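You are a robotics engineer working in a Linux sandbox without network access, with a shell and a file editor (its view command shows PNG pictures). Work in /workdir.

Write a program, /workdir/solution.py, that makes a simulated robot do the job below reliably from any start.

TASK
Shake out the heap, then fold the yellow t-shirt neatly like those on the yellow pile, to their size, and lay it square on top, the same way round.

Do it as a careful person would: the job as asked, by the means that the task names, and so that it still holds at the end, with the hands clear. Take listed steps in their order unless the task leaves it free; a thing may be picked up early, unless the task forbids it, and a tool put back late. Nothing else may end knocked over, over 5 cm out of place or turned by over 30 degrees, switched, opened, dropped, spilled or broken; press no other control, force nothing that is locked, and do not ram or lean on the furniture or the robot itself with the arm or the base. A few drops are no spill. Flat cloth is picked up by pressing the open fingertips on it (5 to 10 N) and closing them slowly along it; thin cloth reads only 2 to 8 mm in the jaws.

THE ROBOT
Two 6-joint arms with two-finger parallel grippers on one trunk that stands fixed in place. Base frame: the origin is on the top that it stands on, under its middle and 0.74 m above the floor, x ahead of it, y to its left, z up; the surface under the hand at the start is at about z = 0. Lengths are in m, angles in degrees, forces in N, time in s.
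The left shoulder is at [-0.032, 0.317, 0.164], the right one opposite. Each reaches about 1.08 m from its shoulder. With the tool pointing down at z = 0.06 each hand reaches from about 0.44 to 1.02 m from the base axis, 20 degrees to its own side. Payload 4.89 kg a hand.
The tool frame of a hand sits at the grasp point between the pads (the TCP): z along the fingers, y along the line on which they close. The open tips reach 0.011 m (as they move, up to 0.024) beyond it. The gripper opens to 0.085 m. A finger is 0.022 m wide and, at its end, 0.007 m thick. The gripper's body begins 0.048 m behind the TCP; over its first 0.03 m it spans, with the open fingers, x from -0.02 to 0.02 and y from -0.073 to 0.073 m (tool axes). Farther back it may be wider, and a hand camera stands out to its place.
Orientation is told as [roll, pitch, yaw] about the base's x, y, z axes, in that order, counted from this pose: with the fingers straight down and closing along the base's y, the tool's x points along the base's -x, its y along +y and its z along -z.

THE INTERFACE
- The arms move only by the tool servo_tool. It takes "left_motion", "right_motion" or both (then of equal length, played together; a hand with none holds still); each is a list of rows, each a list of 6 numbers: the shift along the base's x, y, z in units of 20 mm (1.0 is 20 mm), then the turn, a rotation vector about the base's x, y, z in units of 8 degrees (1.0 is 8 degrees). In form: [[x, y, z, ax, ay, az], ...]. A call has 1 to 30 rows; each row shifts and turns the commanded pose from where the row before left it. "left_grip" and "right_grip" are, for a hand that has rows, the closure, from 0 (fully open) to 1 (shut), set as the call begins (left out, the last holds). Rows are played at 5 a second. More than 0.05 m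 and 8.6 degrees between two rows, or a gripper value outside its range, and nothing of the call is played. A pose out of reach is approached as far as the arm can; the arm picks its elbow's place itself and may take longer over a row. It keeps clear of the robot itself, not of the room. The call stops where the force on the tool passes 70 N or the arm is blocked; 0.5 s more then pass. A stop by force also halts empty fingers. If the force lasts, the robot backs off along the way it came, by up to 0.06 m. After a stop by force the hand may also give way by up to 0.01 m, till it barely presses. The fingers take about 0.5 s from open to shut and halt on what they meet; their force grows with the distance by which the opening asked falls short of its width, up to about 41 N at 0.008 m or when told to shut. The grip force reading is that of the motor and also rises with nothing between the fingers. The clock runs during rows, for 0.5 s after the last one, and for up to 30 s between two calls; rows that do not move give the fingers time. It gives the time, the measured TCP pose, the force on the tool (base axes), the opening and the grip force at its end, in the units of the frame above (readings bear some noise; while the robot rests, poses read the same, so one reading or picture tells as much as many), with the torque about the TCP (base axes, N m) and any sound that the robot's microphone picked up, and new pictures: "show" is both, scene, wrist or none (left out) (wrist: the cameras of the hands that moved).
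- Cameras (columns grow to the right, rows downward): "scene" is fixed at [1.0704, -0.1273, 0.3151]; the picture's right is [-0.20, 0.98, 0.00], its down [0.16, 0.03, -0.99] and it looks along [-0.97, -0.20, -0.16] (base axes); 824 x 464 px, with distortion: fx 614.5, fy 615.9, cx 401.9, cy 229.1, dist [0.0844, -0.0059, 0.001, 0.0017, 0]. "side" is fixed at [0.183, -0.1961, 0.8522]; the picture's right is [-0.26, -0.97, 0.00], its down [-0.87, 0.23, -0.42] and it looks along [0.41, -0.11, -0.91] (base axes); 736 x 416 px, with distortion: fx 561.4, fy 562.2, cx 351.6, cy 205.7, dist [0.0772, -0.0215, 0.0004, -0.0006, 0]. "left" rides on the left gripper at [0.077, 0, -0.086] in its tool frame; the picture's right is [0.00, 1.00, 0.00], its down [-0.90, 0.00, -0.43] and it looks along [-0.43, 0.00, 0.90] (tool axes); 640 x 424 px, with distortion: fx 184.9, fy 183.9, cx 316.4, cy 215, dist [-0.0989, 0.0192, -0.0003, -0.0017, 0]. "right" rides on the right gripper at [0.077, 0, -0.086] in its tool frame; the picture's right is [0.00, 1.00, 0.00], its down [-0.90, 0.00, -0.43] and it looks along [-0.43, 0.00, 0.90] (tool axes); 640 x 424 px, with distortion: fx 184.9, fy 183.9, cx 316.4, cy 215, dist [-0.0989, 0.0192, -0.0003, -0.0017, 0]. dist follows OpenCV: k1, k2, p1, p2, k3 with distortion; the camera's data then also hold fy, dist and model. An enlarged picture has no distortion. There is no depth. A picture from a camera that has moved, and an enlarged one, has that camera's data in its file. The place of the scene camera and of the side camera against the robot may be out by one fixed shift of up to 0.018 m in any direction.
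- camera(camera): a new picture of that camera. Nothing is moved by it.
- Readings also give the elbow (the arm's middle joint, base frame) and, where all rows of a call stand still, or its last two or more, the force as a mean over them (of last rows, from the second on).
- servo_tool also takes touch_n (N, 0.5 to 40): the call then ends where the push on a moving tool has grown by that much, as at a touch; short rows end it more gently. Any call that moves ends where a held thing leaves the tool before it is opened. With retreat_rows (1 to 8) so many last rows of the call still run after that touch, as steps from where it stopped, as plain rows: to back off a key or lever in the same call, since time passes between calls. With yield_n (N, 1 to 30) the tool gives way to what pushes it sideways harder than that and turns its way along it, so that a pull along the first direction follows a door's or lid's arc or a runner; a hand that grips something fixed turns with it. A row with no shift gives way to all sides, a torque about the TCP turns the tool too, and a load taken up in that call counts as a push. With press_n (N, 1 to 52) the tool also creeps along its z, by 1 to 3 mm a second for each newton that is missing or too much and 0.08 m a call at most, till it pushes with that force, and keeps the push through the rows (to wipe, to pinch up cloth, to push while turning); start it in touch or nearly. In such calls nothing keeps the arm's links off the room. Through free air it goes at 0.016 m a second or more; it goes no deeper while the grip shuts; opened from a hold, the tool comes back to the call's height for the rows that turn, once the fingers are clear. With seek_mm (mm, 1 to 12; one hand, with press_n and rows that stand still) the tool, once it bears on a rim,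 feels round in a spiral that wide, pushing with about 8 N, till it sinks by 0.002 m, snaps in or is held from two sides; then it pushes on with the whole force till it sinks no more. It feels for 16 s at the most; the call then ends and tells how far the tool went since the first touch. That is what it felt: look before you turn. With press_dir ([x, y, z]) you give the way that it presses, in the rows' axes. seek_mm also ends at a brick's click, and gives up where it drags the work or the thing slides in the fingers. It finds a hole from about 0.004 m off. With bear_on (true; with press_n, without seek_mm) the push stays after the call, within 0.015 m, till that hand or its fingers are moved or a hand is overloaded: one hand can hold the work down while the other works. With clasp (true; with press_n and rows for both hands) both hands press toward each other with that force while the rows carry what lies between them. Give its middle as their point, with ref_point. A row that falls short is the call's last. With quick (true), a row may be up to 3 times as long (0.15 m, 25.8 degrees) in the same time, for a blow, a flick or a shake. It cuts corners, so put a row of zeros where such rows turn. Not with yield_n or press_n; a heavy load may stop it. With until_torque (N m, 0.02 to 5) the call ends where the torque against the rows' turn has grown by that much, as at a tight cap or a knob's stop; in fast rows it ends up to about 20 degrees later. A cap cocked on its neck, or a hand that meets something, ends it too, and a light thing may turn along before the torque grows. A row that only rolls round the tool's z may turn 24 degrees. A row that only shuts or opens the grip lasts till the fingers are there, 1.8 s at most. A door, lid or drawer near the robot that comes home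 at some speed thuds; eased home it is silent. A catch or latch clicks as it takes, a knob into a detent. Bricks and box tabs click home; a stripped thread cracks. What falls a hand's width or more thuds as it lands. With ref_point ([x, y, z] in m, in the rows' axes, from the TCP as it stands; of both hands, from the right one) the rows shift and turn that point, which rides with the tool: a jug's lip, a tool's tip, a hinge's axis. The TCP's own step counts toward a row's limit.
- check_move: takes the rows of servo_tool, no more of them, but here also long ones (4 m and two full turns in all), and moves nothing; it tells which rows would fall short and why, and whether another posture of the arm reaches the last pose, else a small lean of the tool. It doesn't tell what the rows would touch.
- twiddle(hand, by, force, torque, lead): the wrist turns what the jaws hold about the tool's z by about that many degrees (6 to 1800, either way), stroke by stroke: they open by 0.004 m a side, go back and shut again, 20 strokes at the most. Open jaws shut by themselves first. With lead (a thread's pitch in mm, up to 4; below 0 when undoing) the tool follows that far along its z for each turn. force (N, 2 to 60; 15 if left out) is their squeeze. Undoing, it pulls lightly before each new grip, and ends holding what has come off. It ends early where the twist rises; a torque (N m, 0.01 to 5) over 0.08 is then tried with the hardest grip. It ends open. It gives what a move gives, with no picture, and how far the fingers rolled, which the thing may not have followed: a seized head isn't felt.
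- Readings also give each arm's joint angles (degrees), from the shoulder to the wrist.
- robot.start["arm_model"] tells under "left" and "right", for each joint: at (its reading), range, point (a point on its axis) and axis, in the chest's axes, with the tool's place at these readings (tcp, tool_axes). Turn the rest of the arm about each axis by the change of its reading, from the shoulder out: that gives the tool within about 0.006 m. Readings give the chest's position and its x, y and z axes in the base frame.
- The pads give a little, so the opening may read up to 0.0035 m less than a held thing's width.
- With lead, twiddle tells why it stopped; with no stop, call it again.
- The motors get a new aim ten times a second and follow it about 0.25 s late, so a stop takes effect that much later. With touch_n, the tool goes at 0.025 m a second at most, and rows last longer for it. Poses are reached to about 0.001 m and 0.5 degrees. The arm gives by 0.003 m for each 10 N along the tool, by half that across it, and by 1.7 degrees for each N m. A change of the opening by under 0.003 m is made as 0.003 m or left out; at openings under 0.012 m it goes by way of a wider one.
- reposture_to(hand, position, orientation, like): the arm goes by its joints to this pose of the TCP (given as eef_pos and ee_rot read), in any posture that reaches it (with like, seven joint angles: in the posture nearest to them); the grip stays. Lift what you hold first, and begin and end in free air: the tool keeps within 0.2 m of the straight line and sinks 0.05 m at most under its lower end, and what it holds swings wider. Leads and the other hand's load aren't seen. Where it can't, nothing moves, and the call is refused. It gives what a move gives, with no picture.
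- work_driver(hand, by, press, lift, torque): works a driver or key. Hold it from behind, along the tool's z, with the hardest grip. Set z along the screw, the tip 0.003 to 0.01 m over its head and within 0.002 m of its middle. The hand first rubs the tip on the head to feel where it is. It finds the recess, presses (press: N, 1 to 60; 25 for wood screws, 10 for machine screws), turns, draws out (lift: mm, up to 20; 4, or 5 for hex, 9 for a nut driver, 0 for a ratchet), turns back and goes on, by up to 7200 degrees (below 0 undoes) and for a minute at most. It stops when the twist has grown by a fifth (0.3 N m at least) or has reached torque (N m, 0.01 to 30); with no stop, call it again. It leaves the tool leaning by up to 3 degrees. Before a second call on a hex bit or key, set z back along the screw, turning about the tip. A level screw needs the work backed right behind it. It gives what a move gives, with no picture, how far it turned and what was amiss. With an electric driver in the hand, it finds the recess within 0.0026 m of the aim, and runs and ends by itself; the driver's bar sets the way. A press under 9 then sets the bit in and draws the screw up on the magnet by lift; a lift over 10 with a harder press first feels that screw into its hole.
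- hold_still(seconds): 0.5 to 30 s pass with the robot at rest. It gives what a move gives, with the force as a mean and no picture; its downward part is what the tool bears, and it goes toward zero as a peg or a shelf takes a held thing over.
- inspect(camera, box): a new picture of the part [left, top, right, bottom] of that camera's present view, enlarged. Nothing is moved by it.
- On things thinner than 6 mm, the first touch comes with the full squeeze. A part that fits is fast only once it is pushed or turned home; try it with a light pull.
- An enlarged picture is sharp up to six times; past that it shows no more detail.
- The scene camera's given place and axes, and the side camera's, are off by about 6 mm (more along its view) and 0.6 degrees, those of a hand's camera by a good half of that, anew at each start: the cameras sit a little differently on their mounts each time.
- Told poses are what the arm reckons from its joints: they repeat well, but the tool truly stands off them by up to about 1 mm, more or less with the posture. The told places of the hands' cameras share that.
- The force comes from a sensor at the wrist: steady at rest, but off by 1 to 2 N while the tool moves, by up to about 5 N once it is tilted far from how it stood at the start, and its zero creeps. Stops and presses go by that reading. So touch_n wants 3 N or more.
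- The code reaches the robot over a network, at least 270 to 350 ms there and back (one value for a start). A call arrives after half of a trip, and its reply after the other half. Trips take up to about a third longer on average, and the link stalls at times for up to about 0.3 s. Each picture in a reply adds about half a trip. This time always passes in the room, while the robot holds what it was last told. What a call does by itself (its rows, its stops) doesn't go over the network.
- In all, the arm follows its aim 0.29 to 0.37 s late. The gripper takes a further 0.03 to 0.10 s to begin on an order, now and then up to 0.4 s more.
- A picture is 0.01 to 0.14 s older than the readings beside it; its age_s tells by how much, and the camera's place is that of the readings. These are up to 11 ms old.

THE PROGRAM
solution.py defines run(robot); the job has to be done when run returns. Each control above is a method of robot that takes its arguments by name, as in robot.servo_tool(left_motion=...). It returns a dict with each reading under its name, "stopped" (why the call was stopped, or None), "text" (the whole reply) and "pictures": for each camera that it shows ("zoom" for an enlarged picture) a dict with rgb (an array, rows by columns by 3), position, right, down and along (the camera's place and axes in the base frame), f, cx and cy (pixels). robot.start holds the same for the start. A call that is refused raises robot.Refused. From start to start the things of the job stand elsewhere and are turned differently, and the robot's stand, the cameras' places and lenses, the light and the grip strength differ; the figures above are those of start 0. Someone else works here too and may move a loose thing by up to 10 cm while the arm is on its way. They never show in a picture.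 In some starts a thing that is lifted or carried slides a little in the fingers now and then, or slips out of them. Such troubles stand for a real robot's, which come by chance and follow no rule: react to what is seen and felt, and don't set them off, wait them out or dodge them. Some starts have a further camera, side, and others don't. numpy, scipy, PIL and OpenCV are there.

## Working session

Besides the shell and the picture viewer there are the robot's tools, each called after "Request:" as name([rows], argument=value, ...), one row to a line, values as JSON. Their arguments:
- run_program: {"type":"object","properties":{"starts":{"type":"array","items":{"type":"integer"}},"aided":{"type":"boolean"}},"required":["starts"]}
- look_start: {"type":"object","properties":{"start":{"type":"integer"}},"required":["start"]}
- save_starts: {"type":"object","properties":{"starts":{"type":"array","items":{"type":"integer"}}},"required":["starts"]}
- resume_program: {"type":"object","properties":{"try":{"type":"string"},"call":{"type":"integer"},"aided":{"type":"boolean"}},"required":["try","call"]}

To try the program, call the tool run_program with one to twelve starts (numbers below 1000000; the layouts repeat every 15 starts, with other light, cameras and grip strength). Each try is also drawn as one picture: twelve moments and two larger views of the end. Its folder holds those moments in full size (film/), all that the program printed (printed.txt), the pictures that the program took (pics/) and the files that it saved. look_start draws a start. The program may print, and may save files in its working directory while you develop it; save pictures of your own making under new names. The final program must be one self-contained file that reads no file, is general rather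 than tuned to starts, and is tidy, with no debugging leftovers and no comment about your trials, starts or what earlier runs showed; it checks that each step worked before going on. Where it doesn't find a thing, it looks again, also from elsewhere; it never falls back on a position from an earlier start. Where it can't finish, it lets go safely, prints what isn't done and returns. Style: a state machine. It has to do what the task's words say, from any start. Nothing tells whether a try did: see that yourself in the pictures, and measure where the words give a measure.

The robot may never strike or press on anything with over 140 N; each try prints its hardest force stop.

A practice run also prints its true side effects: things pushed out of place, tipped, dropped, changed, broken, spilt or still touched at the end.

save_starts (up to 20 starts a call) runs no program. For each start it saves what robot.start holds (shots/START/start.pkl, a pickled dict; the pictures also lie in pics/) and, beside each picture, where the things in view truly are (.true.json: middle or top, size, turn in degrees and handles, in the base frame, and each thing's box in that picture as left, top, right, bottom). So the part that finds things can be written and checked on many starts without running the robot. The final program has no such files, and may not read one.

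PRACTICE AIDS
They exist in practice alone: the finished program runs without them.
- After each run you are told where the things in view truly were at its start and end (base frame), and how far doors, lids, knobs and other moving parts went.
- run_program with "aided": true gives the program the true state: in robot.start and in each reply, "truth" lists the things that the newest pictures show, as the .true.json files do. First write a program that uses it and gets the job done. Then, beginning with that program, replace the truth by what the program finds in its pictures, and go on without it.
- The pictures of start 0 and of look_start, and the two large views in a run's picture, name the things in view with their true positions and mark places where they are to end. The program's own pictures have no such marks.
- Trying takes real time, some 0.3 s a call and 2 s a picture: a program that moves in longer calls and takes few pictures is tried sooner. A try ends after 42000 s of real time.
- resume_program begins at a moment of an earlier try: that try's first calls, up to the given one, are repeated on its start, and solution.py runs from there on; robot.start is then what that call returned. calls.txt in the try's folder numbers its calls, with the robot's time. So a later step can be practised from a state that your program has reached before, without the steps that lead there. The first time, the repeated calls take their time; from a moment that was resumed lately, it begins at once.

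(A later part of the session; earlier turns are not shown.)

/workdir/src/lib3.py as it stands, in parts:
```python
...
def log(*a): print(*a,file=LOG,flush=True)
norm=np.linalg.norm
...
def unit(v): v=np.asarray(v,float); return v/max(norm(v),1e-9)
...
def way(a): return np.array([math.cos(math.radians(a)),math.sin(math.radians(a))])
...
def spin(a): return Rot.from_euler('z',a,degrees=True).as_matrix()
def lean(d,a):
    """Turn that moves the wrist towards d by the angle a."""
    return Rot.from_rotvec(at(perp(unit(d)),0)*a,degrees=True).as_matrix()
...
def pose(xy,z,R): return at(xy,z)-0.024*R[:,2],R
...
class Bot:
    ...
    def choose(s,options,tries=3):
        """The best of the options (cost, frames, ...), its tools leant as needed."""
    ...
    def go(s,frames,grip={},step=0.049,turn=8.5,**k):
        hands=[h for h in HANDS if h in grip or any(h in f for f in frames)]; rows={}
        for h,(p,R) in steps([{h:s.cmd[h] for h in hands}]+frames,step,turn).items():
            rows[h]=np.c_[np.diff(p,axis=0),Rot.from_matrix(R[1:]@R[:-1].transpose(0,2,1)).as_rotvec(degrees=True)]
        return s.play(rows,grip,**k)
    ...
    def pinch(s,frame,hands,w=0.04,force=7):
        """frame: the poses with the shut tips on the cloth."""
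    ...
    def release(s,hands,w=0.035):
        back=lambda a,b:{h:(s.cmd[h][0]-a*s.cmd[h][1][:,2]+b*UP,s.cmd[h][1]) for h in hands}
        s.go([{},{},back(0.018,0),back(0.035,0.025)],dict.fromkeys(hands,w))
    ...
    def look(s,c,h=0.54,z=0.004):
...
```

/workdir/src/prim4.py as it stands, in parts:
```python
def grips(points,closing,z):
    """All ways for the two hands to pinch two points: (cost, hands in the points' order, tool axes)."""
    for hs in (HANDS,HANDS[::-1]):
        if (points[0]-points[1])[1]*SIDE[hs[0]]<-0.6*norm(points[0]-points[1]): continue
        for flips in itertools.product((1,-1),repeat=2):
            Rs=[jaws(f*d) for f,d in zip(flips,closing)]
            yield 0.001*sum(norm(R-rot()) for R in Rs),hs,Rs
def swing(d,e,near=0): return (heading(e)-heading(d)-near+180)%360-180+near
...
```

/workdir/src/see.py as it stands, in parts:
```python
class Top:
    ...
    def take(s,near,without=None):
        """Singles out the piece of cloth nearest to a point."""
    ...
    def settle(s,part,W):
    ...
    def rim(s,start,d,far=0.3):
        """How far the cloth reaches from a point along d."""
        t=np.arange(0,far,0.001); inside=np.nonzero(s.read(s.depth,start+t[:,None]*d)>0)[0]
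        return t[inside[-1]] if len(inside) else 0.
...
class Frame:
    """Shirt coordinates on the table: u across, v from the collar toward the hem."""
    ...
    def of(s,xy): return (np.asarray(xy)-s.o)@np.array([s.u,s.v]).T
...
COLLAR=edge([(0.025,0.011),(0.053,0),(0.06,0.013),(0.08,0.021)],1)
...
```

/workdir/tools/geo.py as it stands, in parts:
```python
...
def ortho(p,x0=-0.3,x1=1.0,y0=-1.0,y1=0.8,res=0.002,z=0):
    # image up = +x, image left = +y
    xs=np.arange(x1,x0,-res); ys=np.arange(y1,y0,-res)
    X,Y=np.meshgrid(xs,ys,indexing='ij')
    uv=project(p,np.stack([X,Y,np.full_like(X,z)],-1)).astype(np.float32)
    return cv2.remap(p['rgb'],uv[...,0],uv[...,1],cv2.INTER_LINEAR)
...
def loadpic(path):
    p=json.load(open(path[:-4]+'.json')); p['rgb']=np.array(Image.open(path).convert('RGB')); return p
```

```bash
cd /workdir && cat > src/e13.py <<'E'
X=np.array([1.,0]); C=np.array([0.46,0.10])
def shift(b,P,closing,path,w,z,force,tries=4,show=None):
    """path: (middle, height, turn, lean direction, lean, step, narrowing)"""
    options=[]; l=norm(P[0]-P[1]); e=unit(P[0]-P[1]); m0=(P[0]+P[1])/2
    for cost,hs,Rs in grips(P,closing,z):
        fr=[{'step':st,**{h:pose(m+s*(l-less)/2*(spin(a)[:2,:2]@e),up,lean(d,t)@spin(a)@R) for h,s,R in zip(hs,(1,-1),Rs)}} for m,up,a,d,t,st,less in [(m0,z,0,X,0,1,0)]+path]
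        options.append((cost,fr,hs))
    _,fr,hs=b.choose(options,tries)
    ws=b.pinch(fr[0],hs,w,force); log('widths',ws)
    n=len(fr)*6//10
    b.go(fr[1:n],show='wrist'); b.go(fr[n:],show='wrist'); b.release(hs,0.03)
    b.go([{h:(f[h][0]+UP*0.06,f[h][1]) for h in hs} for f in fr[:-4:-1]])
def sides(T,W,vs): return [(round(float(T.rim(W(0,v),W.u)),3),round(float(T.rim(W(0,v),-W.u)),3)) for v in vs]
def run(robot):
    b=Bot(robot); t=robot.start['clock']; log('clock',t)
    (px,py,pa),mode,alongu=min(VAR.items(),key=lambda k:abs(k[0]-t))[1]
    pc=np.array([px,py]); pv=-way(pa+90); pile=Frame(pc-pv*0.1145,pv); H=0.042
    foot=np.array([[0.262,-0.07],[0.262,-0.3],[0,-0.3],[0,-0.07]])
    T=b.look(C); T.take(C,foot)
    o=T.outline; x0=o[:,0].min(); y0=o[o[:,0]<x0+0.05][:,1].mean()
    e,N=min((T.settle(COLLAR,Frame([x0,y0+dy],X)) for dy in (-0.01,0,0.01)),key=lambda f:f[0])
    far=o[o[:,0]>o[:,0].max()-0.04]; W=Frame(N.o,np.array([far[:,0].max(),(far[:,1].min()+far[:,1].max())/2])-N.o); L=T.rim(W(0,0.1),W.v,0.4)+0.1
    log('strip',e,L,sides(T,W,(0.05,0.13,0.2)))
    if mode=='B':
        P=[W(s*(T.rim(W(0,0.05),s*W.u)-0.022),0.04) for s in (1,-1)]; m=W.of((P[0]+P[1])/2)[0]; d=W.v; tilt=50
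        less=0.02 if alongu else 0; Q=0.275 if alongu else 0.257
        path=[(W(m,0.04),0.04,0,d,0,0.02,less),(W(m,0),0.17,0,d,0,0.025,less),(W(m,0.09),0.175,0,d,0.3*tilt,0.025,less),(W(m,0.19),0.11,0,d,0.8*tilt,0.025,less),(W(m,Q),0.025,0,d,tilt,0.015,less)]
        shift(b,P,[W.u]*2 if alongu else [W.v]*2,path,0.04,0.005,8)
        T=b.look(C,z=0.015); T.take(C,foot)
        L=T.rim(W(0,0.2),W.v)+0.2; e,N=T.settle(COLLAR,Frame(W(0,L+0.01),-W.v)); W=Frame(W(W.of(N.o)[0],max(L,W.of(N.o)[1])),-W.v); L=T.rim(W(0,0.1),W.v)+0.1
        log('packet',e,L,sides(T,W,(0.05,0.1,0.15,0.2)))
    if mode in 'BA':
        P=[W(s*(T.rim(W(0,L-0.03),s*W.u)-(0.014 if alongu else 0.022)),L-(0.02 if alongu else 0.014)) for s in (1,-1)]; m=(P[0]+P[1])/2; d=pile.v
        a=swing(W.v if mode=='B' else -W.v,d); less=0.02 if alongu else 0; hangs=L-(0.02 if alongu else 0.034); log('turn',a)
        path=[(m,0.05,0,d,0,0.02,less),(m-W.v*0.12,hangs,0,d,0,0.03,less),(m-W.v*0.12,H+hangs+0.04,0,d,0,0.03,less),(pile(0,-0.06),H+hangs+0.03,a,d,0,0.03,less),
              (pile(0,-0.04),H+hangs-0.005,a,d,0,0.012,less),(pile(0,0.04),H+hangs-0.035,a,d,0,0.02,less),(pile(0,hangs-0.04),H+0.06,a,d,0,0.02,less),(pile(0,hangs),H+0.018,a,d,0,0.012,less)]
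        shift(b,P,[W.u]*2 if alongu else [W.v]*2,path,0.04,0.01,9)
    b.look(pc+[0.03,0],0.4,0.05)
VAR={131.9:((0.143,-0.185,-84),'B',0),169.3:((0.131,-0.193,-93),'B',1),179.4:((0.137,-0.176,-91),'A',0)}
E
grep -n ' inspect' runs/015_start9/calls.txt runs/015_start14/calls.txt | tail -14
cat src/lib3.py src/see.py src/prim4.py src/e13.py > solution.py
cat > /tmp/d.py <<'E'
import sys,glob; sys.path.insert(0,'tools'); sys.path.insert(0,'.')
from dry import *
from geo import loadpic
import solution as S
class D(Dry):
    def inspect(s,**k):
        o=s.o(); o['pictures']={'zoom':loadpic(s.pics.pop(0))}; return o
z=lambda r:sorted(glob.glob(f'runs/{r}/pics/*_zoom.png'))
for t,p in ((131.9,z('015_start11')[-3:]),(169.3,z('015_start9')[-3:]),(179.4,z('015_start14')[-2:])):
    r=D([0.455,0.1,0.454],[0.42,-0.32,0.25],[[]]); r.pics=p; r.t=t; r.start=r.o()
    S.run(r)
E
python3 /tmp/d.py; cut -c1-170 log.txt
```

```text
runs/015_start9/calls.txt:54:54 152.0 s inspect
runs/015_start9/calls.txt:61:61 169.0 s inspect
runs/015_start9/calls.txt:68:68 187.0 s inspect
runs/015_start9/calls.txt:78:78 217.9 s inspect
runs/015_start14/calls.txt:2:2 2.4 s inspect
runs/015_start14/calls.txt:10:10 24.3 s inspect
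runs/015_start14/calls.txt:20:20 48.9 s inspect
runs/015_start14/calls.txt:30:30 78.4 s inspect
runs/015_start14/calls.txt:39:39 100.9 s inspect
runs/015_start14/calls.txt:48:48 123.3 s inspect
runs/015_start14/calls.txt:55:55 138.5 s inspect
runs/015_start14/calls.txt:61:61 152.5 s inspect
runs/015_start14/calls.txt:71:71 179.5 s inspect
runs/015_start14/calls.txt:81:81 213.6 s inspect
clock 131.9
#1 t=133.2  l=[0.456,0.1,0.454] [0,0,0] w=0.085 F=[0,0,0] r=[0.42,-0.32,0.25] [0,0,0] w=0.085 F=[0,0,0]
#2 inspect
strip 0.002902361175140004 0.43400000000000005 [(0.098, 0.105), (0.104, 0.101), (0.106, 0.101)]
#3 t=137.1  l=[0.294,0.17,0.026] [0,0,-88] w=0.04 F=[0,0,6] r=[0.299,0.011,0.026] [0,0,92] w=0.04 F=[0,0,6]
#4 t=138.4  l=[0.294,0.17,0.026] [0,0,-88] w=0.003 F=[0,0,6] r=[0.299,0.011,0.026] [0,0,92] w=0.003 F=[0,0,6]
widths [0.003, 0.003]
#5 t=142.1  l=[0.351,0.172,0.2] [-15,0,-88] w=0.003 F=[0,0,0] r=[0.355,0.013,0.2] [15,0,92] w=0.003 F=[0,0,0]
#6 t=146.0  l=[0.52,0.177,0.049] [-20,-1,-89] w=0.003 F=[0,0,0] r=[0.524,0.018,0.049] [20,1,91] w=0.003 F=[0,0,0]
#7 t=147.9  l=[0.532,0.177,0.107] [-20,-1,-89] w=0.03 F=[0,0,0] r=[0.536,0.018,0.107] [20,1,91] w=0.03 F=[0,0,0]
#8 t=150.0  l=[0.46,0.175,0.19] [-40,0,-88] w=0.03 F=[0,0,0] r=[0.464,0.016,0.19] [40,0,92] w=0.03 F=[0,0,0]
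#9 t=153.5  l=[0.456,0.1,0.456] [0,0,0] w=0.085 F=[0,0,0] r=[0.42,-0.32,0.252] [0,0,0] w=0.03 F=[0,0,0]
#10 inspect
packet 0.004813216653433438 0.228 [(0.133, 0.07), (0.132, 0.07), (0.134, 0.069), (0.136, 0.064)]
turn 4.464615309643733
#11 t=157.4  l=[0.293,0.166,0.032] [0,0,-88] w=0.04 F=[0,0,6] r=[0.297,0.009,0.032] [0,0,92] w=0.04 F=[0,0,6]
#12 t=158.7  l=[0.293,0.166,0.032] [0,0,-88] w=0.003 F=[0,0,6] r=[0.297,0.009,0.032] [0,0,92] w=0.003 F=[0,0,6]
widths [0.003, 0.003]
#13 t=164.2  l=[0.343,-0.003,0.295] [0,0,-85] w=0.003 F=[0,0,0] r=[0.356,-0.159,0.295] [0,0,95] w=0.003 F=[0,0,0]
#14 t=170.9  l=[0.062,-0.115,0.085] [-15,2,-84] w=0.003 F=[0,0,0] r=[0.061,-0.26,0.08] [-30,32,87] w=0.003 F=[0,0,0]
#15 t=172.8  l=[0.071,-0.115,0.144] [-15,2,-84] w=0.03 F=[0,0,0] r=[0.044,-0.243,0.13] [-30,32,87] w=0.03 F=[0,0,0]
#16 t=175.1  l=[0.158,-0.105,0.236] [-15,2,-84] w=0.03 F=[0,0,0] r=[0.162,-0.255,0.236] [-14,16,94] w=0.03 F=[0,0,0]
#17 t=178.6  l=[0.42,0.235,0.252] [0,0,0] w=0.03 F=[0,0,0] r=[0.19,-0.185,0.316] [0,0,0] w=0.085 F=[0,0,0]
#18 inspect
clock 169.3
#1 t=170.6  l=[0.456,0.1,0.454] [0,0,0] w=0.085 F=[0,0,0] r=[0.42,-0.32,0.25] [0,0,0] w=0.085 F=[0,0,0]
#2 inspect
strip 0.0015525486218645923 0.42900000000000005 [(0.095, 0.093), (0.1, 0.096), (0.1, 0.097)]
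#3 t=173.9  l=[0.298,0.142,0.026] [0,0,4] w=0.04 F=[0,0,6] r=[0.307,-0.002,0.026] [0,0,4] w=0.04 F=[0,0,6]
#4 t=175.2  l=[0.298,0.142,0.026] [0,0,4] w=0.003 F=[0,0,6] r=[0.307,-0.002,0.026] [0,0,4] w=0.003 F=[0,0,6]
widths [0.003, 0.003]
#5 t=178.9  l=[0.355,0.136,0.2] [0,15,4] w=0.003 F=[0,0,0] r=[0.357,0.006,0.2] [14,-1,5] w=0.003 F=[0,0,0]
#6 t=183.0  l=[0.541,0.154,0.048] [-17,19,-6] w=0.003 F=[0,0,0] r=[0.549,0.02,0.049] [13,18,11] w=0.003 F=[0,0,0]
#7 t=184.9  l=[0.554,0.163,0.105] [-17,19,-6] w=0.03 F=[0,0,0] r=[0.561,0.014,0.106] [13,18,11] w=0.03 F=[0,0,0]
#8 t=187.0  l=[0.458,0.148,0.193] [-17,25,-6] w=0.03 F=[0,0,0] r=[0.466,0.014,0.193] [15,23,12] w=0.03 F=[0,0,0]
#9 t=189.5  l=[0.456,0.1,0.456] [0,0,0] w=0.085 F=[0,0,0] r=[0.42,-0.32,0.252] [0,0,0] w=0.03 F=[0,0,0]
#10 inspect
packet 0.005197618591178833 0.229 [(0.096, 0.104), (0.093, 0.105), (0.088, 0.105), (0.084, 0.102)]
turn -6.71901263622226
#11 t=192.8  l=[0.299,0.15,0.032] [0,0,4] w=0.04 F=[0,0,6] r=[0.309,-0.007,0.032] [0,0,4] w=0.04 F=[0,0,6]
#12 t=194.1  l=[0.299,0.15,0.032] [0,0,4] w=0.003 F=[0,0,6] r=[0.309,-0.007,0.032] [0,0,4] w=0.003 F=[0,0,6]
widths [0.003, 0.003]
#13 t=199.8  l=[0.336,-0.057,0.308] [-15,0,-1] w=0.003 F=[0,0,0] r=[0.333,-0.201,0.309] [0,0,-1] w=0.003 F=[0,0,0]
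#14 t=206.3  l=[0.052,-0.113,0.082] [-18,29,-8] w=0.003 F=[0,0,0] r=[0.027,-0.245,0.082] [-30,-16,1] w=0.003 F=[0,0,0]
#15 t=208.2  l=[0.069,-0.105,0.136] [-18,29,-8] w=0.03 F=[0,0,0] r=[0.018,-0.228,0.136] [-30,-16,1] w=0.03 F=[0,0,0]
#16 t=210.3  l=[0.151,-0.118,0.243] [-16,14,-5] w=0.03 F=[0,0,0] r=[0.131,-0.256,0.243] [-15,-16,-1] w=0.03 F=[0,0,0]
#17 t=213.2  l=[0.42,0.227,0.252] [0,0,0] w=0.03 F=[0,0,0] r=[0.178,-0.193,0.316] [0,0,0] w=0.085 F=[0,0,0]
#18 inspect
clock 179.4
#1 t=180.7  l=[0.456,0.1,0.454] [0,0,0] w=0.085 F=[0,0,0] r=[0.42,-0.32,0.25] [0,0,0] w=0.085 F=[0,0,0]
#2 inspect
strip 0.002357159894532849 0.228 [(0.109, 0.106), (0.112, 0.129), (0.111, 0.112)]
turn -1.758386200141672
#3 t=184.6  l=[0.487,0.187,0.031] [0,0,-89] w=0.04 F=[0,0,6] r=[0.49,0.008,0.031] [0,0,91] w=0.04 F=[0,0,6]
#4 t=185.9  l=[0.487,0.187,0.031] [0,0,-89] w=0.003 F=[0,0,6] r=[0.49,0.008,0.031] [0,0,91] w=0.003 F=[0,0,6]
widths [0.003, 0.003]
#5 t=191.4  l=[0.331,0.002,0.295] [0,0,-90] w=0.003 F=[0,0,0] r=[0.33,-0.177,0.295] [0,0,90] w=0.003 F=[0,0,0]
#6 t=198.1  l=[0.065,-0.085,0.085] [-15,0,-91] w=0.003 F=[0,0,0] r=[0.045,-0.253,0.08] [-33,28,80] w=0.003 F=[0,0,0]
#7 t=200.0  l=[0.074,-0.085,0.144] [-15,0,-91] w=0.03 F=[0,0,0] r=[0.028,-0.236,0.13] [-33,28,80] w=0.03 F=[0,0,0]
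#8 t=202.3  l=[0.156,-0.087,0.237] [0,0,-91] w=0.03 F=[0,0,0] r=[0.147,-0.26,0.236] [-16,15,87] w=0.03 F=[0,0,0]
#9 t=205.6  l=[0.42,0.244,0.252] [0,0,0] w=0.03 F=[0,0,0] r=[0.184,-0.176,0.316] [0,0,0] w=0.085 F=[0,0,0]
#10 inspect
```

```bash
cd /workdir && sed -i 's/(W(m,0),0.17,0,d,0,0.025,less),(W(m,0.09),0.175/(W(m,-0.08),0.17,0,d,0,0.025,less),(W(m,0.01),0.175/; s/(W(m,0.19),0.11/(W(m,0.11),0.11/; s/Q=0.275 if alongu else 0.257/Q=0.195 if alongu else 0.177/; s/L=T.rim(W(0,0.2),W.v)+0.2;/L=T.rim(W(0,0.15),W.v)+0.15;/' src/e13.py && cat src/lib3.py src/see.py src/prim4.py src/e13.py > solution.py && python3 /tmp/d.py; grep -E '^#[4-7] |NO' log.txt | cut -c1-170
```

```text
#4 t=138.4  l=[0.294,0.17,0.026] [0,0,-88] w=0.003 F=[0,0,6] r=[0.299,0.011,0.026] [0,0,92] w=0.003 F=[0,0,6]
#5 t=141.7  l=[0.175,0.167,0.196] [0,0,-88] w=0.003 F=[0,0,0] r=[0.179,0.008,0.196] [0,0,92] w=0.003 F=[0,0,0]
#6 t=146.4  l=[0.45,0.174,0.042] [-50,0,-88] w=0.003 F=[0,0,0] r=[0.454,0.015,0.042] [50,0,92] w=0.003 F=[0,0,0]
#7 t=148.3  l=[0.477,0.175,0.09] [-50,0,-88] w=0.03 F=[0,0,0] r=[0.481,0.016,0.09] [50,0,92] w=0.03 F=[0,0,0]
#4 t=175.2  l=[0.298,0.142,0.026] [0,0,4] w=0.003 F=[0,0,6] r=[0.307,-0.002,0.026] [0,0,4] w=0.003 F=[0,0,6]
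#5 t=179.3  l=[0.275,0.131,0.2] [0,15,4] w=0.003 F=[0,0,0] r=[0.277,0.001,0.2] [14,-1,5] w=0.003 F=[0,0,0]
#6 t=183.6  l=[0.472,0.143,0.042] [0,50,4] w=0.003 F=[0,0,0] r=[0.47,0.015,0.049] [13,18,11] w=0.003 F=[0,0,0]
#7 t=185.5  l=[0.498,0.145,0.09] [0,50,4] w=0.03 F=[0,0,0] r=[0.481,0.009,0.106] [13,18,11] w=0.03 F=[0,0,0]
#4 t=185.9  l=[0.487,0.187,0.031] [0,0,-89] w=0.003 F=[0,0,6] r=[0.49,0.008,0.031] [0,0,91] w=0.003 F=[0,0,6]
#5 t=191.4  l=[0.331,0.002,0.295] [0,0,-90] w=0.003 F=[0,0,0] r=[0.33,-0.177,0.295] [0,0,90] w=0.003 F=[0,0,0]
#6 t=198.1  l=[0.065,-0.085,0.085] [-15,0,-91] w=0.003 F=[0,0,0] r=[0.045,-0.253,0.08] [-33,28,80] w=0.003 F=[0,0,0]
#7 t=200.0  l=[0.074,-0.085,0.144] [-15,0,-91] w=0.03 F=[0,0,0] r=[0.028,-0.236,0.13] [-33,28,80] w=0.03 F=[0,0,0]
```

Request:
resume_program(try="015_start11", call=49, aided=true)

```text
start 11: the program ran to its end; ended at 182 s after 19 calls; force stops 0; side effects: none; picture: runs/018_start11/film.png
truly, at the start (base frame, m): yellow t-shirt middle [0.379, 0.36, 0.032], its own corners (two of the hem, then the upper outer ends) [[0.352, 0.286, 0.001], [0.373, 0.356, 0.001], [0.489, 0.367, 0.001], [0.286, 0.34, 0.001]], the middle of its top edge [0.433, 0.429, 0.005], 21% lying open
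truly, at the end (base frame, m): yellow t-shirt middle [0.157, -0.189, 0.05], its own corners (two of the hem, then the upper outer ends) [[0.25, -0.113, 0.055], [0.275, -0.296, 0.011], [0.238, -0.234, 0.056], [0.138, -0.117, 0.052]], the middle of its top edge [0.244, -0.146, 0.048], 34% lying open; folded yellow t-shirt middle [0.145, -0.186, 0.031], turned -84.0 degrees; folded yellow t-shirt middle [0.157, -0.178, 0.01], turned -87.0 degrees
```

Request:
resume_program(try="015_start9", call=61, aided=true)

```text
start 9: the program ran to its end; ended at 225 s after 20 calls; force stops 0; side effects: none; picture: runs/019_start9/film.png
truly, at the start (base frame, m): yellow t-shirt middle [0.374, 0.415, 0.032], its own corners (two of the hem, then the upper outer ends) [[0.399, 0.339, 0.001], [0.373, 0.407, 0.001], [0.456, 0.488, 0.001], [0.314, 0.341, 0.001]], the middle of its top edge [0.374, 0.502, 0.005], 21% lying open
truly, at the end (base frame, m): yellow t-shirt middle [0.147, -0.198, 0.049], its own corners (two of the hem, then the upper outer ends) [[0.249, -0.099, 0.034], [0.243, -0.293, 0.031], [0.143, -0.313, 0.009], [0.187, -0.161, 0.053]], the middle of its top edge [0.255, -0.204, 0.036], 34% lying open; folded yellow t-shirt middle [0.131, -0.193, 0.031], turned -93.0 degrees; folded yellow t-shirt middle [0.141, -0.193, 0.01], turned -96.0 degrees
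```

Request:
resume_program(try="015_start14", call=71, aided=true)

```text
start 14: the program ran to its end; ended at 209 s after 10 calls; force stops 1, the hardest at 70 N; side effects: none; picture: runs/020_start14/film.png
truly, at the start (base frame, m): yellow t-shirt middle [0.323, 0.371, 0.032], its own corners (two of the hem, then the upper outer ends) [[0.317, 0.292, 0.001], [0.319, 0.365, 0.001], [0.428, 0.407, 0.001], [0.239, 0.327, 0.001]], the middle of its top edge [0.357, 0.451, 0.005], 21% lying open
truly, at the end (base frame, m): yellow t-shirt middle [0.143, -0.182, 0.052], its own corners (two of the hem, then the upper outer ends) [[0.202, -0.078, 0.007], [0.204, -0.254, 0.051], [0.195, -0.255, 0.057], [0.202, -0.054, 0.029]], the middle of its top edge [0.254, -0.204, 0.021], 35% lying open; folded yellow t-shirt middle [0.134, -0.176, 0.031], turned -91.0 degrees; folded yellow t-shirt middle [0.144, -0.174, 0.01], turned -94.0 degrees
```

```bash
cd /workdir
for r in 018_start11 019_start9 020_start14; do echo == $r; cut -c1-200 runs/$r/log.txt; ls runs/$r/pics | grep png | tr '\n' ' '; done; python3 - <<'E'
import sys,glob;sys.path.insert(0,'tools')
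from geo import *
rows=[]
for r in ('018_start11','019_start9','020_start14'):
    fs=sorted(glob.glob(f'runs/{r}/pics/*_zoom.png'))
    ims=[ortho(loadpic(fs[-2]),0.2,0.56,-0.1,0.26,0.001,0.015),ortho(loadpic(fs[-1]),-0.03,0.33,-0.37,-0.01,0.001,0.055)]
    ims=[i[:360,:360] for i in ims]
    for k in ('left','right'):
        ims.append(np.array(Image.open(sorted(glob.glob(f'runs/{r}/pics/*_{k}.png'))[-2 if k=='left' else -1]).convert('RGB').resize((543,360))))
    rows.append(np.hstack(ims))
Image.fromarray(np.vstack(rows)).save('view/a.png')
E
```

```text
== 018_start11
clock 131.9
#1 t=133.2  l=[0.456,0.1,0.455] [0,0,0] w=0.0852 F=[0,0,0] r=[0.42,-0.32,0.25] [0,0,0] w=0.03 F=[0,0,0]
#2 inspect
   TRUTH {'own_corners': [[0.68,0.178,0.017],[0.678,0.033,0.02],[0.381,0.087,0.011],[0.36,0.092,0.032]],'neck': [0.271,0.083,0.002],'lies_open': 0.59,'top_z': 0.032}
strip 0.0028151044886645707 0.43400000000000005 [(0.098, 0.105), (0.104, 0.101), (0.106, 0.101)]
#3 t=137.4  l=[0.295,0.17,0.027] [0,0,-88] w=0.04 F=[0,0,3] r=[0.299,0.011,0.027] [0,0,92] w=0.0404 F=[0,0,3]
#4 t=138.9  l=[0.296,0.17,0.026] [0,0,-88] w=0.0404 F=[0,1,7] r=[0.299,0.011,0.026] [0,0,92] w=0.0408 F=[0,-1,7]
#5 t=140.4  l=[0.296,0.17,0.028] [0,0,-88] w=0.0016 F=[2,1,8] r=[0.3,0.012,0.028] [0,0,92] w=0.0056 F=[2,0,10]
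widths [0.0056, 0.0016]
#6 t=143.3  l=[0.173,0.168,0.194] [0,0,-88] w=0.0016 F=[0,0,-1] r=[0.177,0.007,0.193] [0,0,92] w=0.0052 F=[-1,0,0]
#7 t=148.1  l=[0.448,0.175,0.04] [-50,0,-89] w=0.0016 F=[2,-2,1] r=[0.452,0.014,0.04] [50,0,92] w=0.0048 F=[-2,-1,2]
#8 t=150.3  l=[0.475,0.175,0.088] [-50,0,-89] w=0.0296 F=[2,-1,1] r=[0.479,0.015,0.086] [50,0,92] w=0.03 F=[-1,-1,2]
#9 t=152.8  l=[0.268,0.17,0.258] [-15,0,-88] w=0.0296 F=[1,-1,0] r=[0.273,0.009,0.257] [15,0,92] w=0.03 F=[0,-1,0]
#10 t=156.8  l=[0.453,0.101,0.453] [0,0,0] w=0.0852 F=[0,0,-1] r=[0.418,-0.322,0.25] [0,0,0] w=0.03 F=[0,0,0]
#11 inspect
   TRUTH {'own_corners': [[0.464,0.155,0.016],[0.466,0.018,0.015],[0.373,0.076,0.007],[0.36,0.146,0.01]],'neck': [0.455,0.077,0.006],'lies_open': 0.32,'top_z': 0.043}
packet 0.004223322657903836 0.222 [(0.085, 0.134), (0.083, 0.139), (0.075, 0.14), (0.071, 0.14)]
turn 4.47006438896301
#12 t=161.6  l=[0.272,0.153,0.031] [0,0,-88] w=0.0404 F=[-1,0,4] r=[0.277,-0.015,0.031] [0,0,-88] w=0.04 F=[-1,0,4]
#13 t=163.1  l=[0.273,0.152,0.033] [0,0,-88] w=0.0068 F=[1,1,10] r=[0.277,-0.015,0.032] [0,0,-88] w=0.0036 F=[-1,0,7]
widths [0.0068, 0.0036]
#14 t=168.0  l=[0.335,0.001,0.286] [-1,-15,-85] w=0.0068 F=[-1,0,0] r=[0.349,-0.171,0.287] [0,0,-85] w=0.0032 F=[0,0,0]
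#15 t=174.3  l=[0.071,-0.099,0.078] [-36,-25,-76] w=0.0064 F=[2,-2,3] r=[0.079,-0.264,0.08] [-4,-29,-83] w=0.0028 F=[0,1,0]
#16 t=176.5  l=[0.088,-0.081,0.128] [-36,-25,-76] w=0.0304 F=[1,-2,2] r=[0.078,-0.247,0.136] [-4,-29,-83] w=0.03 F=[0,0,0]
#17 t=178.4  l=[0.158,-0.088,0.228] [-20,-28,-79] w=0.0304 F=[0,-1,2] r=[0.172,-0.26,0.232] [-2,-14,-84] w=0.03 F=[0,0,0]
#18 t=181.6  l=[0.418,0.235,0.25] [0,0,0] w=0.0304 F=[0,0,0] r=[0.19,-0.186,0.314] [0,0,0] w=0.0852 F=[0,0,0]
#19 inspect
   TRUTH {'own_corners': [[0.25,-0.113,0.055],[0.275,-0.296,0.011],[0.238,-0.234,0.056],[0.138,-0.117,0.052]],'neck': [0.244,-0.146,0.048],'lies_open': 0.34,'top_z': 0.073}
069_zoom.png 071_zoom.png 076_left.png 076_right.png 077_left.png 077_right.png 083_zoom.png 086_left.png 086_right.png 088_left.png 088_right.png 093_zoom.png == 019_start9
clock 169.0
#1 t=170.3  l=[0.456,0.1,0.454] [0,0,0] w=0.0847 F=[0,0,0] r=[0.42,-0.32,0.25] [0,0,0] w=0.0299 F=[0,0,0]
#2 inspect
   TRUTH {'own_corners': [[0.69,0.151,0.015],[0.688,0.049,0.018],[0.38,0.081,0.018],[0.382,0.131,0.018]],'neck': [0.272,0.066,0.002],'lies_open': 0.58,'top_z': 0.032}
strip 0.0016614977557864133 0.42900000000000005 [(0.095, 0.093), (0.1, 0.095), (0.101, 0.097)]
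#3 t=174.5  l=[0.298,0.142,0.025] [0,0,4] w=0.0401 F=[0,1,1] r=[0.308,-0.002,0.027] [0,0,4] w=0.0401 F=[-1,0,3]
#4 t=176.1  l=[0.298,0.142,0.024] [0,0,4] w=0.0405 F=[-1,1,9] r=[0.308,-0.001,0.026] [0,0,4] w=0.0405 F=[-1,0,7]
#5 t=182.1  l=[0.298,0.142,0.026] [0,0,4] w=0.0048 F=[1,0,8] r=[0.308,-0.002,0.028] [0,0,4] w=0.0031 F=[-1,-2,8]
widths [0.0031, 0.0048]
#6 t=186.0  l=[0.274,0.131,0.197] [0,15,4] w=0.0048 F=[0,0,0] r=[0.277,0.0,0.198] [14,-1,6] w=0.0031 F=[-1,0,-1]
#7 t=190.5  l=[0.47,0.144,0.04] [0,50,4] w=0.0048 F=[0,0,3] r=[0.47,0.014,0.047] [13,18,11] w=0.0031 F=[-1,0,-1]
#8 t=192.8  l=[0.497,0.146,0.087] [0,50,4] w=0.0296 F=[0,-1,0] r=[0.481,0.009,0.105] [13,18,11] w=0.0299 F=[0,0,-1]
#9 t=194.8  l=[0.383,0.138,0.188] [0,40,4] w=0.0296 F=[0,0,1] r=[0.381,0.008,0.193] [12,9,9] w=0.0299 F=[0,0,-1]
#10 t=197.3  l=[0.455,0.101,0.453] [0,0,0] w=0.0847 F=[0,0,0] r=[0.42,-0.32,0.25] [0,0,0] w=0.0299 F=[0,0,0]
#11 inspect
   TRUTH {'own_corners': [[0.496,0.154,0.015],[0.488,0.052,0.013],[0.419,0.06,0.013],[0.419,0.077,0.016]],'neck': [0.433,0.082,0.045],'lies_open': 0.28,'top_z': 0.076}
packet 0.005183947149108801 0.19 [(0.137, 0.069), (0.138, 0.079), (0.14, 0.074), (0.0, 0.0)]
turn -6.873386324983585
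#12 t=201.7  l=[0.326,0.184,0.031] [0,0,4] w=0.0401 F=[0,1,4] r=[0.338,-0.003,0.031] [0,0,4] w=0.0405 F=[0,0,3]
#13 t=203.3  l=[0.327,0.183,0.03] [0,0,4] w=0.0405 F=[0,0,9] r=[0.339,-0.003,0.029] [0,0,4] w=0.0405 F=[-2,0,8]
#14 t=204.6  l=[0.328,0.182,0.032] [-1,0,4] w=0.0041 F=[0,-5,11] r=[0.339,-0.001,0.031] [0,0,4] w=0.0041 F=[-1,6,10]
widths [0.0041, 0.0041]
#15 t=210.6  l=[0.342,-0.041,0.268] [0,0,-1] w=0.0037 F=[0,0,0] r=[0.341,-0.212,0.267] [0,0,-2] w=0.0037 F=[0,2,-1]
#16 t=216.7  l=[0.084,-0.103,0.083] [-1,15,-3] w=0.0037 F=[1,-2,1] r=[0.06,-0.264,0.078] [-31,-30,5] w=0.0037 F=[5,0,3]
#17 t=219.9  l=[0.093,-0.104,0.142] [-1,15,-3] w=0.0296 F=[0,0,0] r=[0.043,-0.248,0.128] [-31,-30,5] w=0.0296 F=[4,-2,1]
#18 t=221.8  l=[0.169,-0.108,0.222] [-1,15,-3] w=0.0296 F=[0,0,-1] r=[0.145,-0.268,0.217] [-31,-30,5] w=0.0296 F=[3,-2,1]
#19 t=224.6  l=[0.418,0.23,0.249] [0,0,0] w=0.0296 F=[0,-1,0] r=[0.179,-0.194,0.314] [0,0,0] w=0.0853 F=[0,0,0]
   drift left [ 0.0018 -0.0035  0.0011]
#20 inspect
   TRUTH {'own_corners': [[0.249,-0.099,0.034],[0.243,-0.293,0.031],[0.143,-0.313,0.009],[0.187,-0.161,0.053]],'neck': [0.255,-0.204,0.036],'lies_open': 0.34,'top_z': 0.093}
086_zoom.png 088_zoom.png 093_left.png 093_right.png 094_left.png 094_right.png 099_zoom.png 104_left.png 104_right.png 105_left.png 105_right.png 110_zoom.png == 020_start14
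clock 179.5
#1 t=180.9  l=[0.456,0.099,0.454] [0,0,0] w=0.0852 F=[0,0,0] r=[0.42,-0.32,0.25] [0,0,0] w=0.0295 F=[0,0,0]
#2 inspect
   TRUTH {'own_corners': [[0.297,0.171,0.013],[0.309,0.04,0.008],[0.361,0.036,0.008],[0.4,0.222,0.013]],'neck': [0.295,0.096,0.002],'lies_open': 0.33,'top_z': 0.04}
strip 0.0023961366115403645 0.228 [(0.109, 0.107), (0.112, 0.129), (0.111, 0.112)]
turn -1.6616705237642009
#3 t=185.6  l=[0.487,0.187,0.032] [0,0,-89] w=0.0403 F=[0,0,5] r=[0.49,0.008,0.031] [0,0,91] w=0.0408 F=[0,0,3]
#4 t=187.6  l=[0.488,0.186,0.032] [0,0,-89] w=0.0019 F=[1,0,8] r=[0.49,0.008,0.032] [0,0,91] w=0.0055 F=[0,0,9]
widths [0.0055, 0.0019]
#5 t=193.0  l=[0.33,0.002,0.293] [0,0,-90] w=0.0019 F=[0,0,0] r=[0.329,-0.178,0.292] [0,0,90] w=0.0055 F=[0,0,0]
#6 t=199.9  l=[0.064,-0.085,0.082] [-15,0,-91] w=0.0019 F=[0,-1,1] r=[0.043,-0.254,0.078] [-33,28,80] w=0.0053 F=[2,0,2]
#7 t=202.4  l=[0.073,-0.085,0.141] [-15,0,-91] w=0.03 F=[0,0,0] r=[0.027,-0.237,0.129] [-33,28,81] w=0.03 F=[1,0,0]
#8 t=204.8  l=[0.155,-0.086,0.235] [0,0,-91] w=0.03 F=[0,0,0] r=[0.146,-0.26,0.234] [-16,15,87] w=0.03 F=[0,0,0]
#9 t=208.1  l=[0.419,0.245,0.249] [0,0,0] w=0.03 F=[0,0,0] r=[0.184,-0.176,0.314] [0,0,0] w=0.0852 F=[0,0,0]
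#10 inspect
   TRUTH {'own_corners': [[0.202,-0.078,0.007],[0.204,-0.254,0.051],[0.195,-0.255,0.057],[0.202,-0.054,0.029]],'neck': [0.254,-0.204,0.021],'lies_open': 0.35,'top_z': 0.077}
098_zoom.png 100_zoom.png 104_left.png 104_right.png 105_left.png 105_right.png 110_zoom.png 
```

View /workdir/view/a.png

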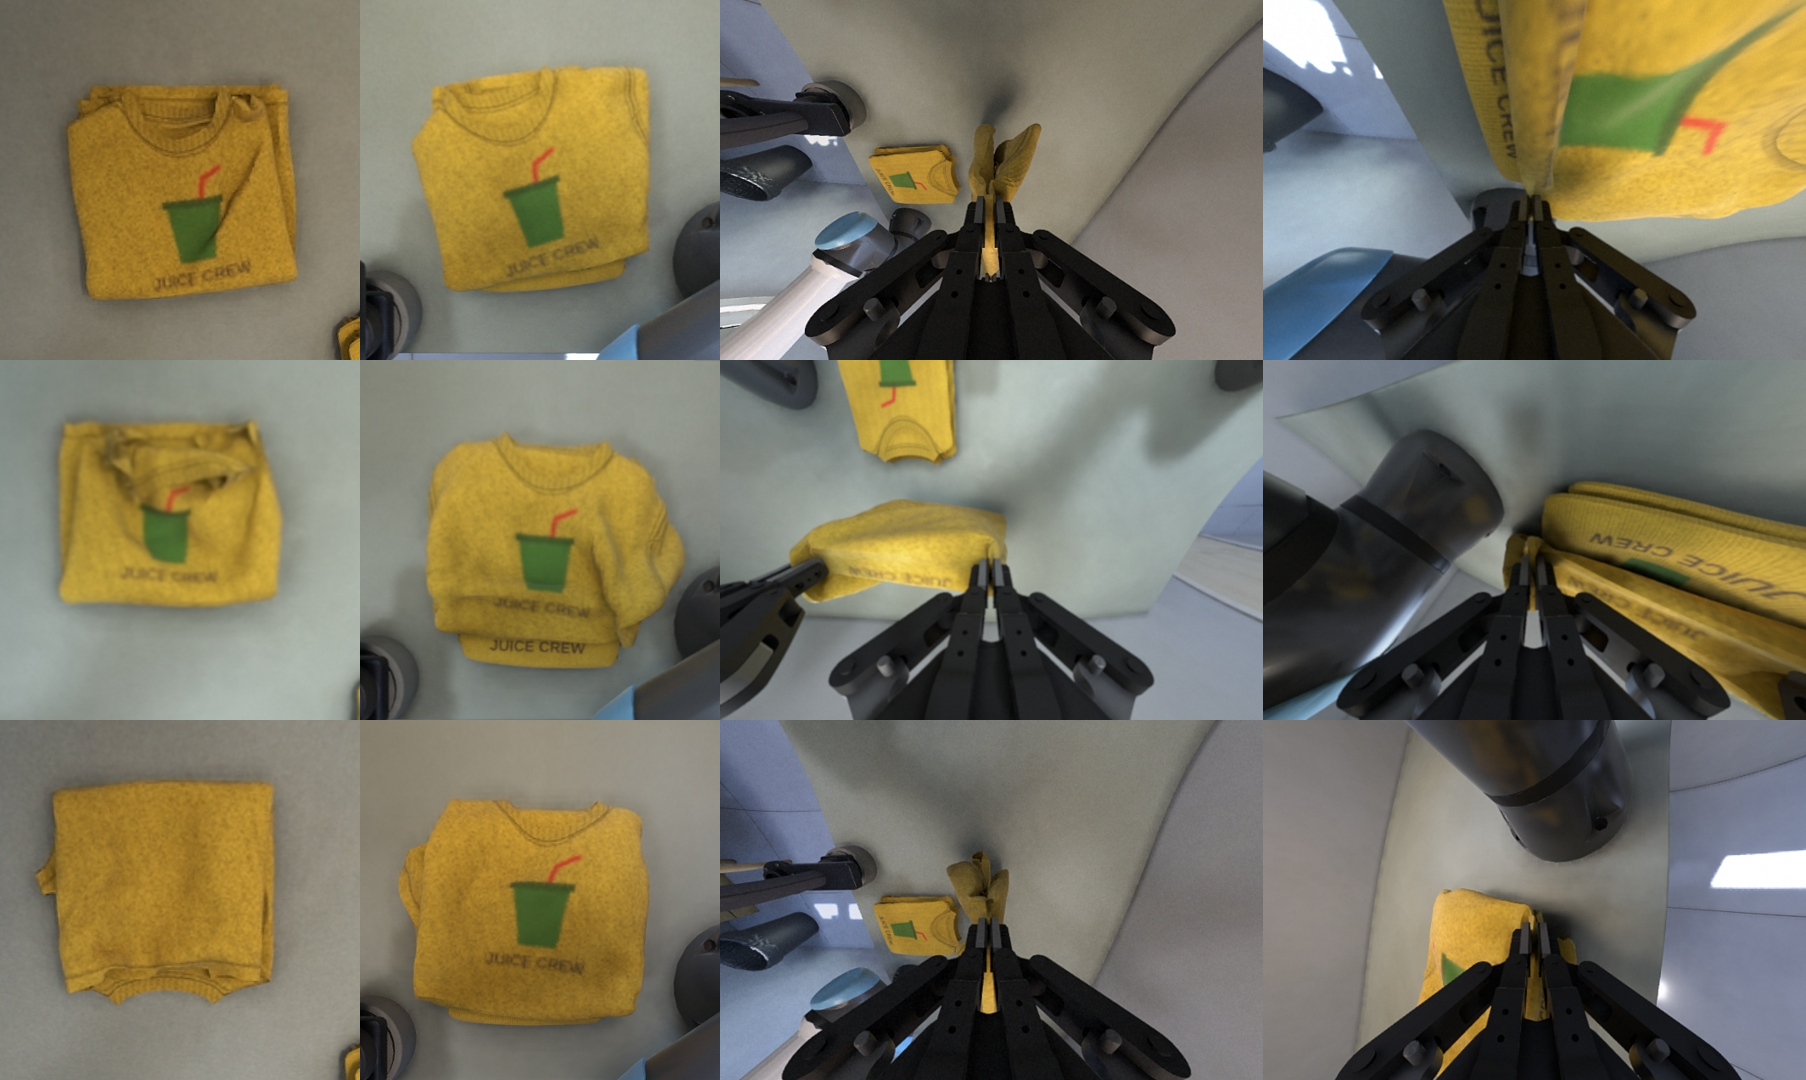

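```bash
cd /workdir
cat > /tmp/s1.py <<'E'
import sys,glob;sys.path.insert(0,'tools')
from geo import *
ds=sorted(glob.glob('runs/01[67]_*'))
box=(-0.7,1.1,-1.2,1.0,0.008)
ims=[]
for d in ds:
    fs=[f for f in sorted(glob.glob(f'{d}/pics/*.png')) if 'zoom' not in f and not f.split('/')[-1].startswith('000')]
    G=[];RGB=[]
    for f in fs:
        p=loadpic(f); im=cv2.GaussianBlur(p['rgb'],(0,0),1.5).astype(np.float32)
        im[245:]=0
        p['rgb']=im; o=ortho(p,*box); s=o.sum(-1)+1e-3
        ok=(s>120)&((o[...,:2].max(-1)-o[...,2])<0.3*o[...,:2].max(-1))
        g=(2*o[...,1]-o[...,0]-o[...,2])/s
        xs=np.arange(box[1],box[0],-box[4])[:,None]; ys=np.arange(box[3],box[2],-box[4])[None]
        near=ok&(np.hypot(xs-0.38,ys+0.05)<0.22)
        G.append(np.where(ok,g-np.median(g[near]),np.nan)); RGB.append(np.where(ok[...,None],o/np.median(o[near],0),np.nan))
    g=np.nanmedian(G,0); r=np.nanmedian(RGB,0)
    ims.append(np.vstack([np.dstack([np.nan_to_num(np.clip(200+g*2500,0,255))]*3),np.nan_to_num(np.clip(r*140,0,255))]).astype(np.uint8))
ims=ims[:8]+ims[12:18:1]
Image.fromarray(np.vstack([np.hstack(ims[i:i+7]) for i in (0,7)])).save('view/a.png')
E
python3 /tmp/s1.py 2>&1 | grep -v -i warn | head
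```

```text
  g=np.nanmedian(G,0); r=np.nanmedian(RGB,0)
```

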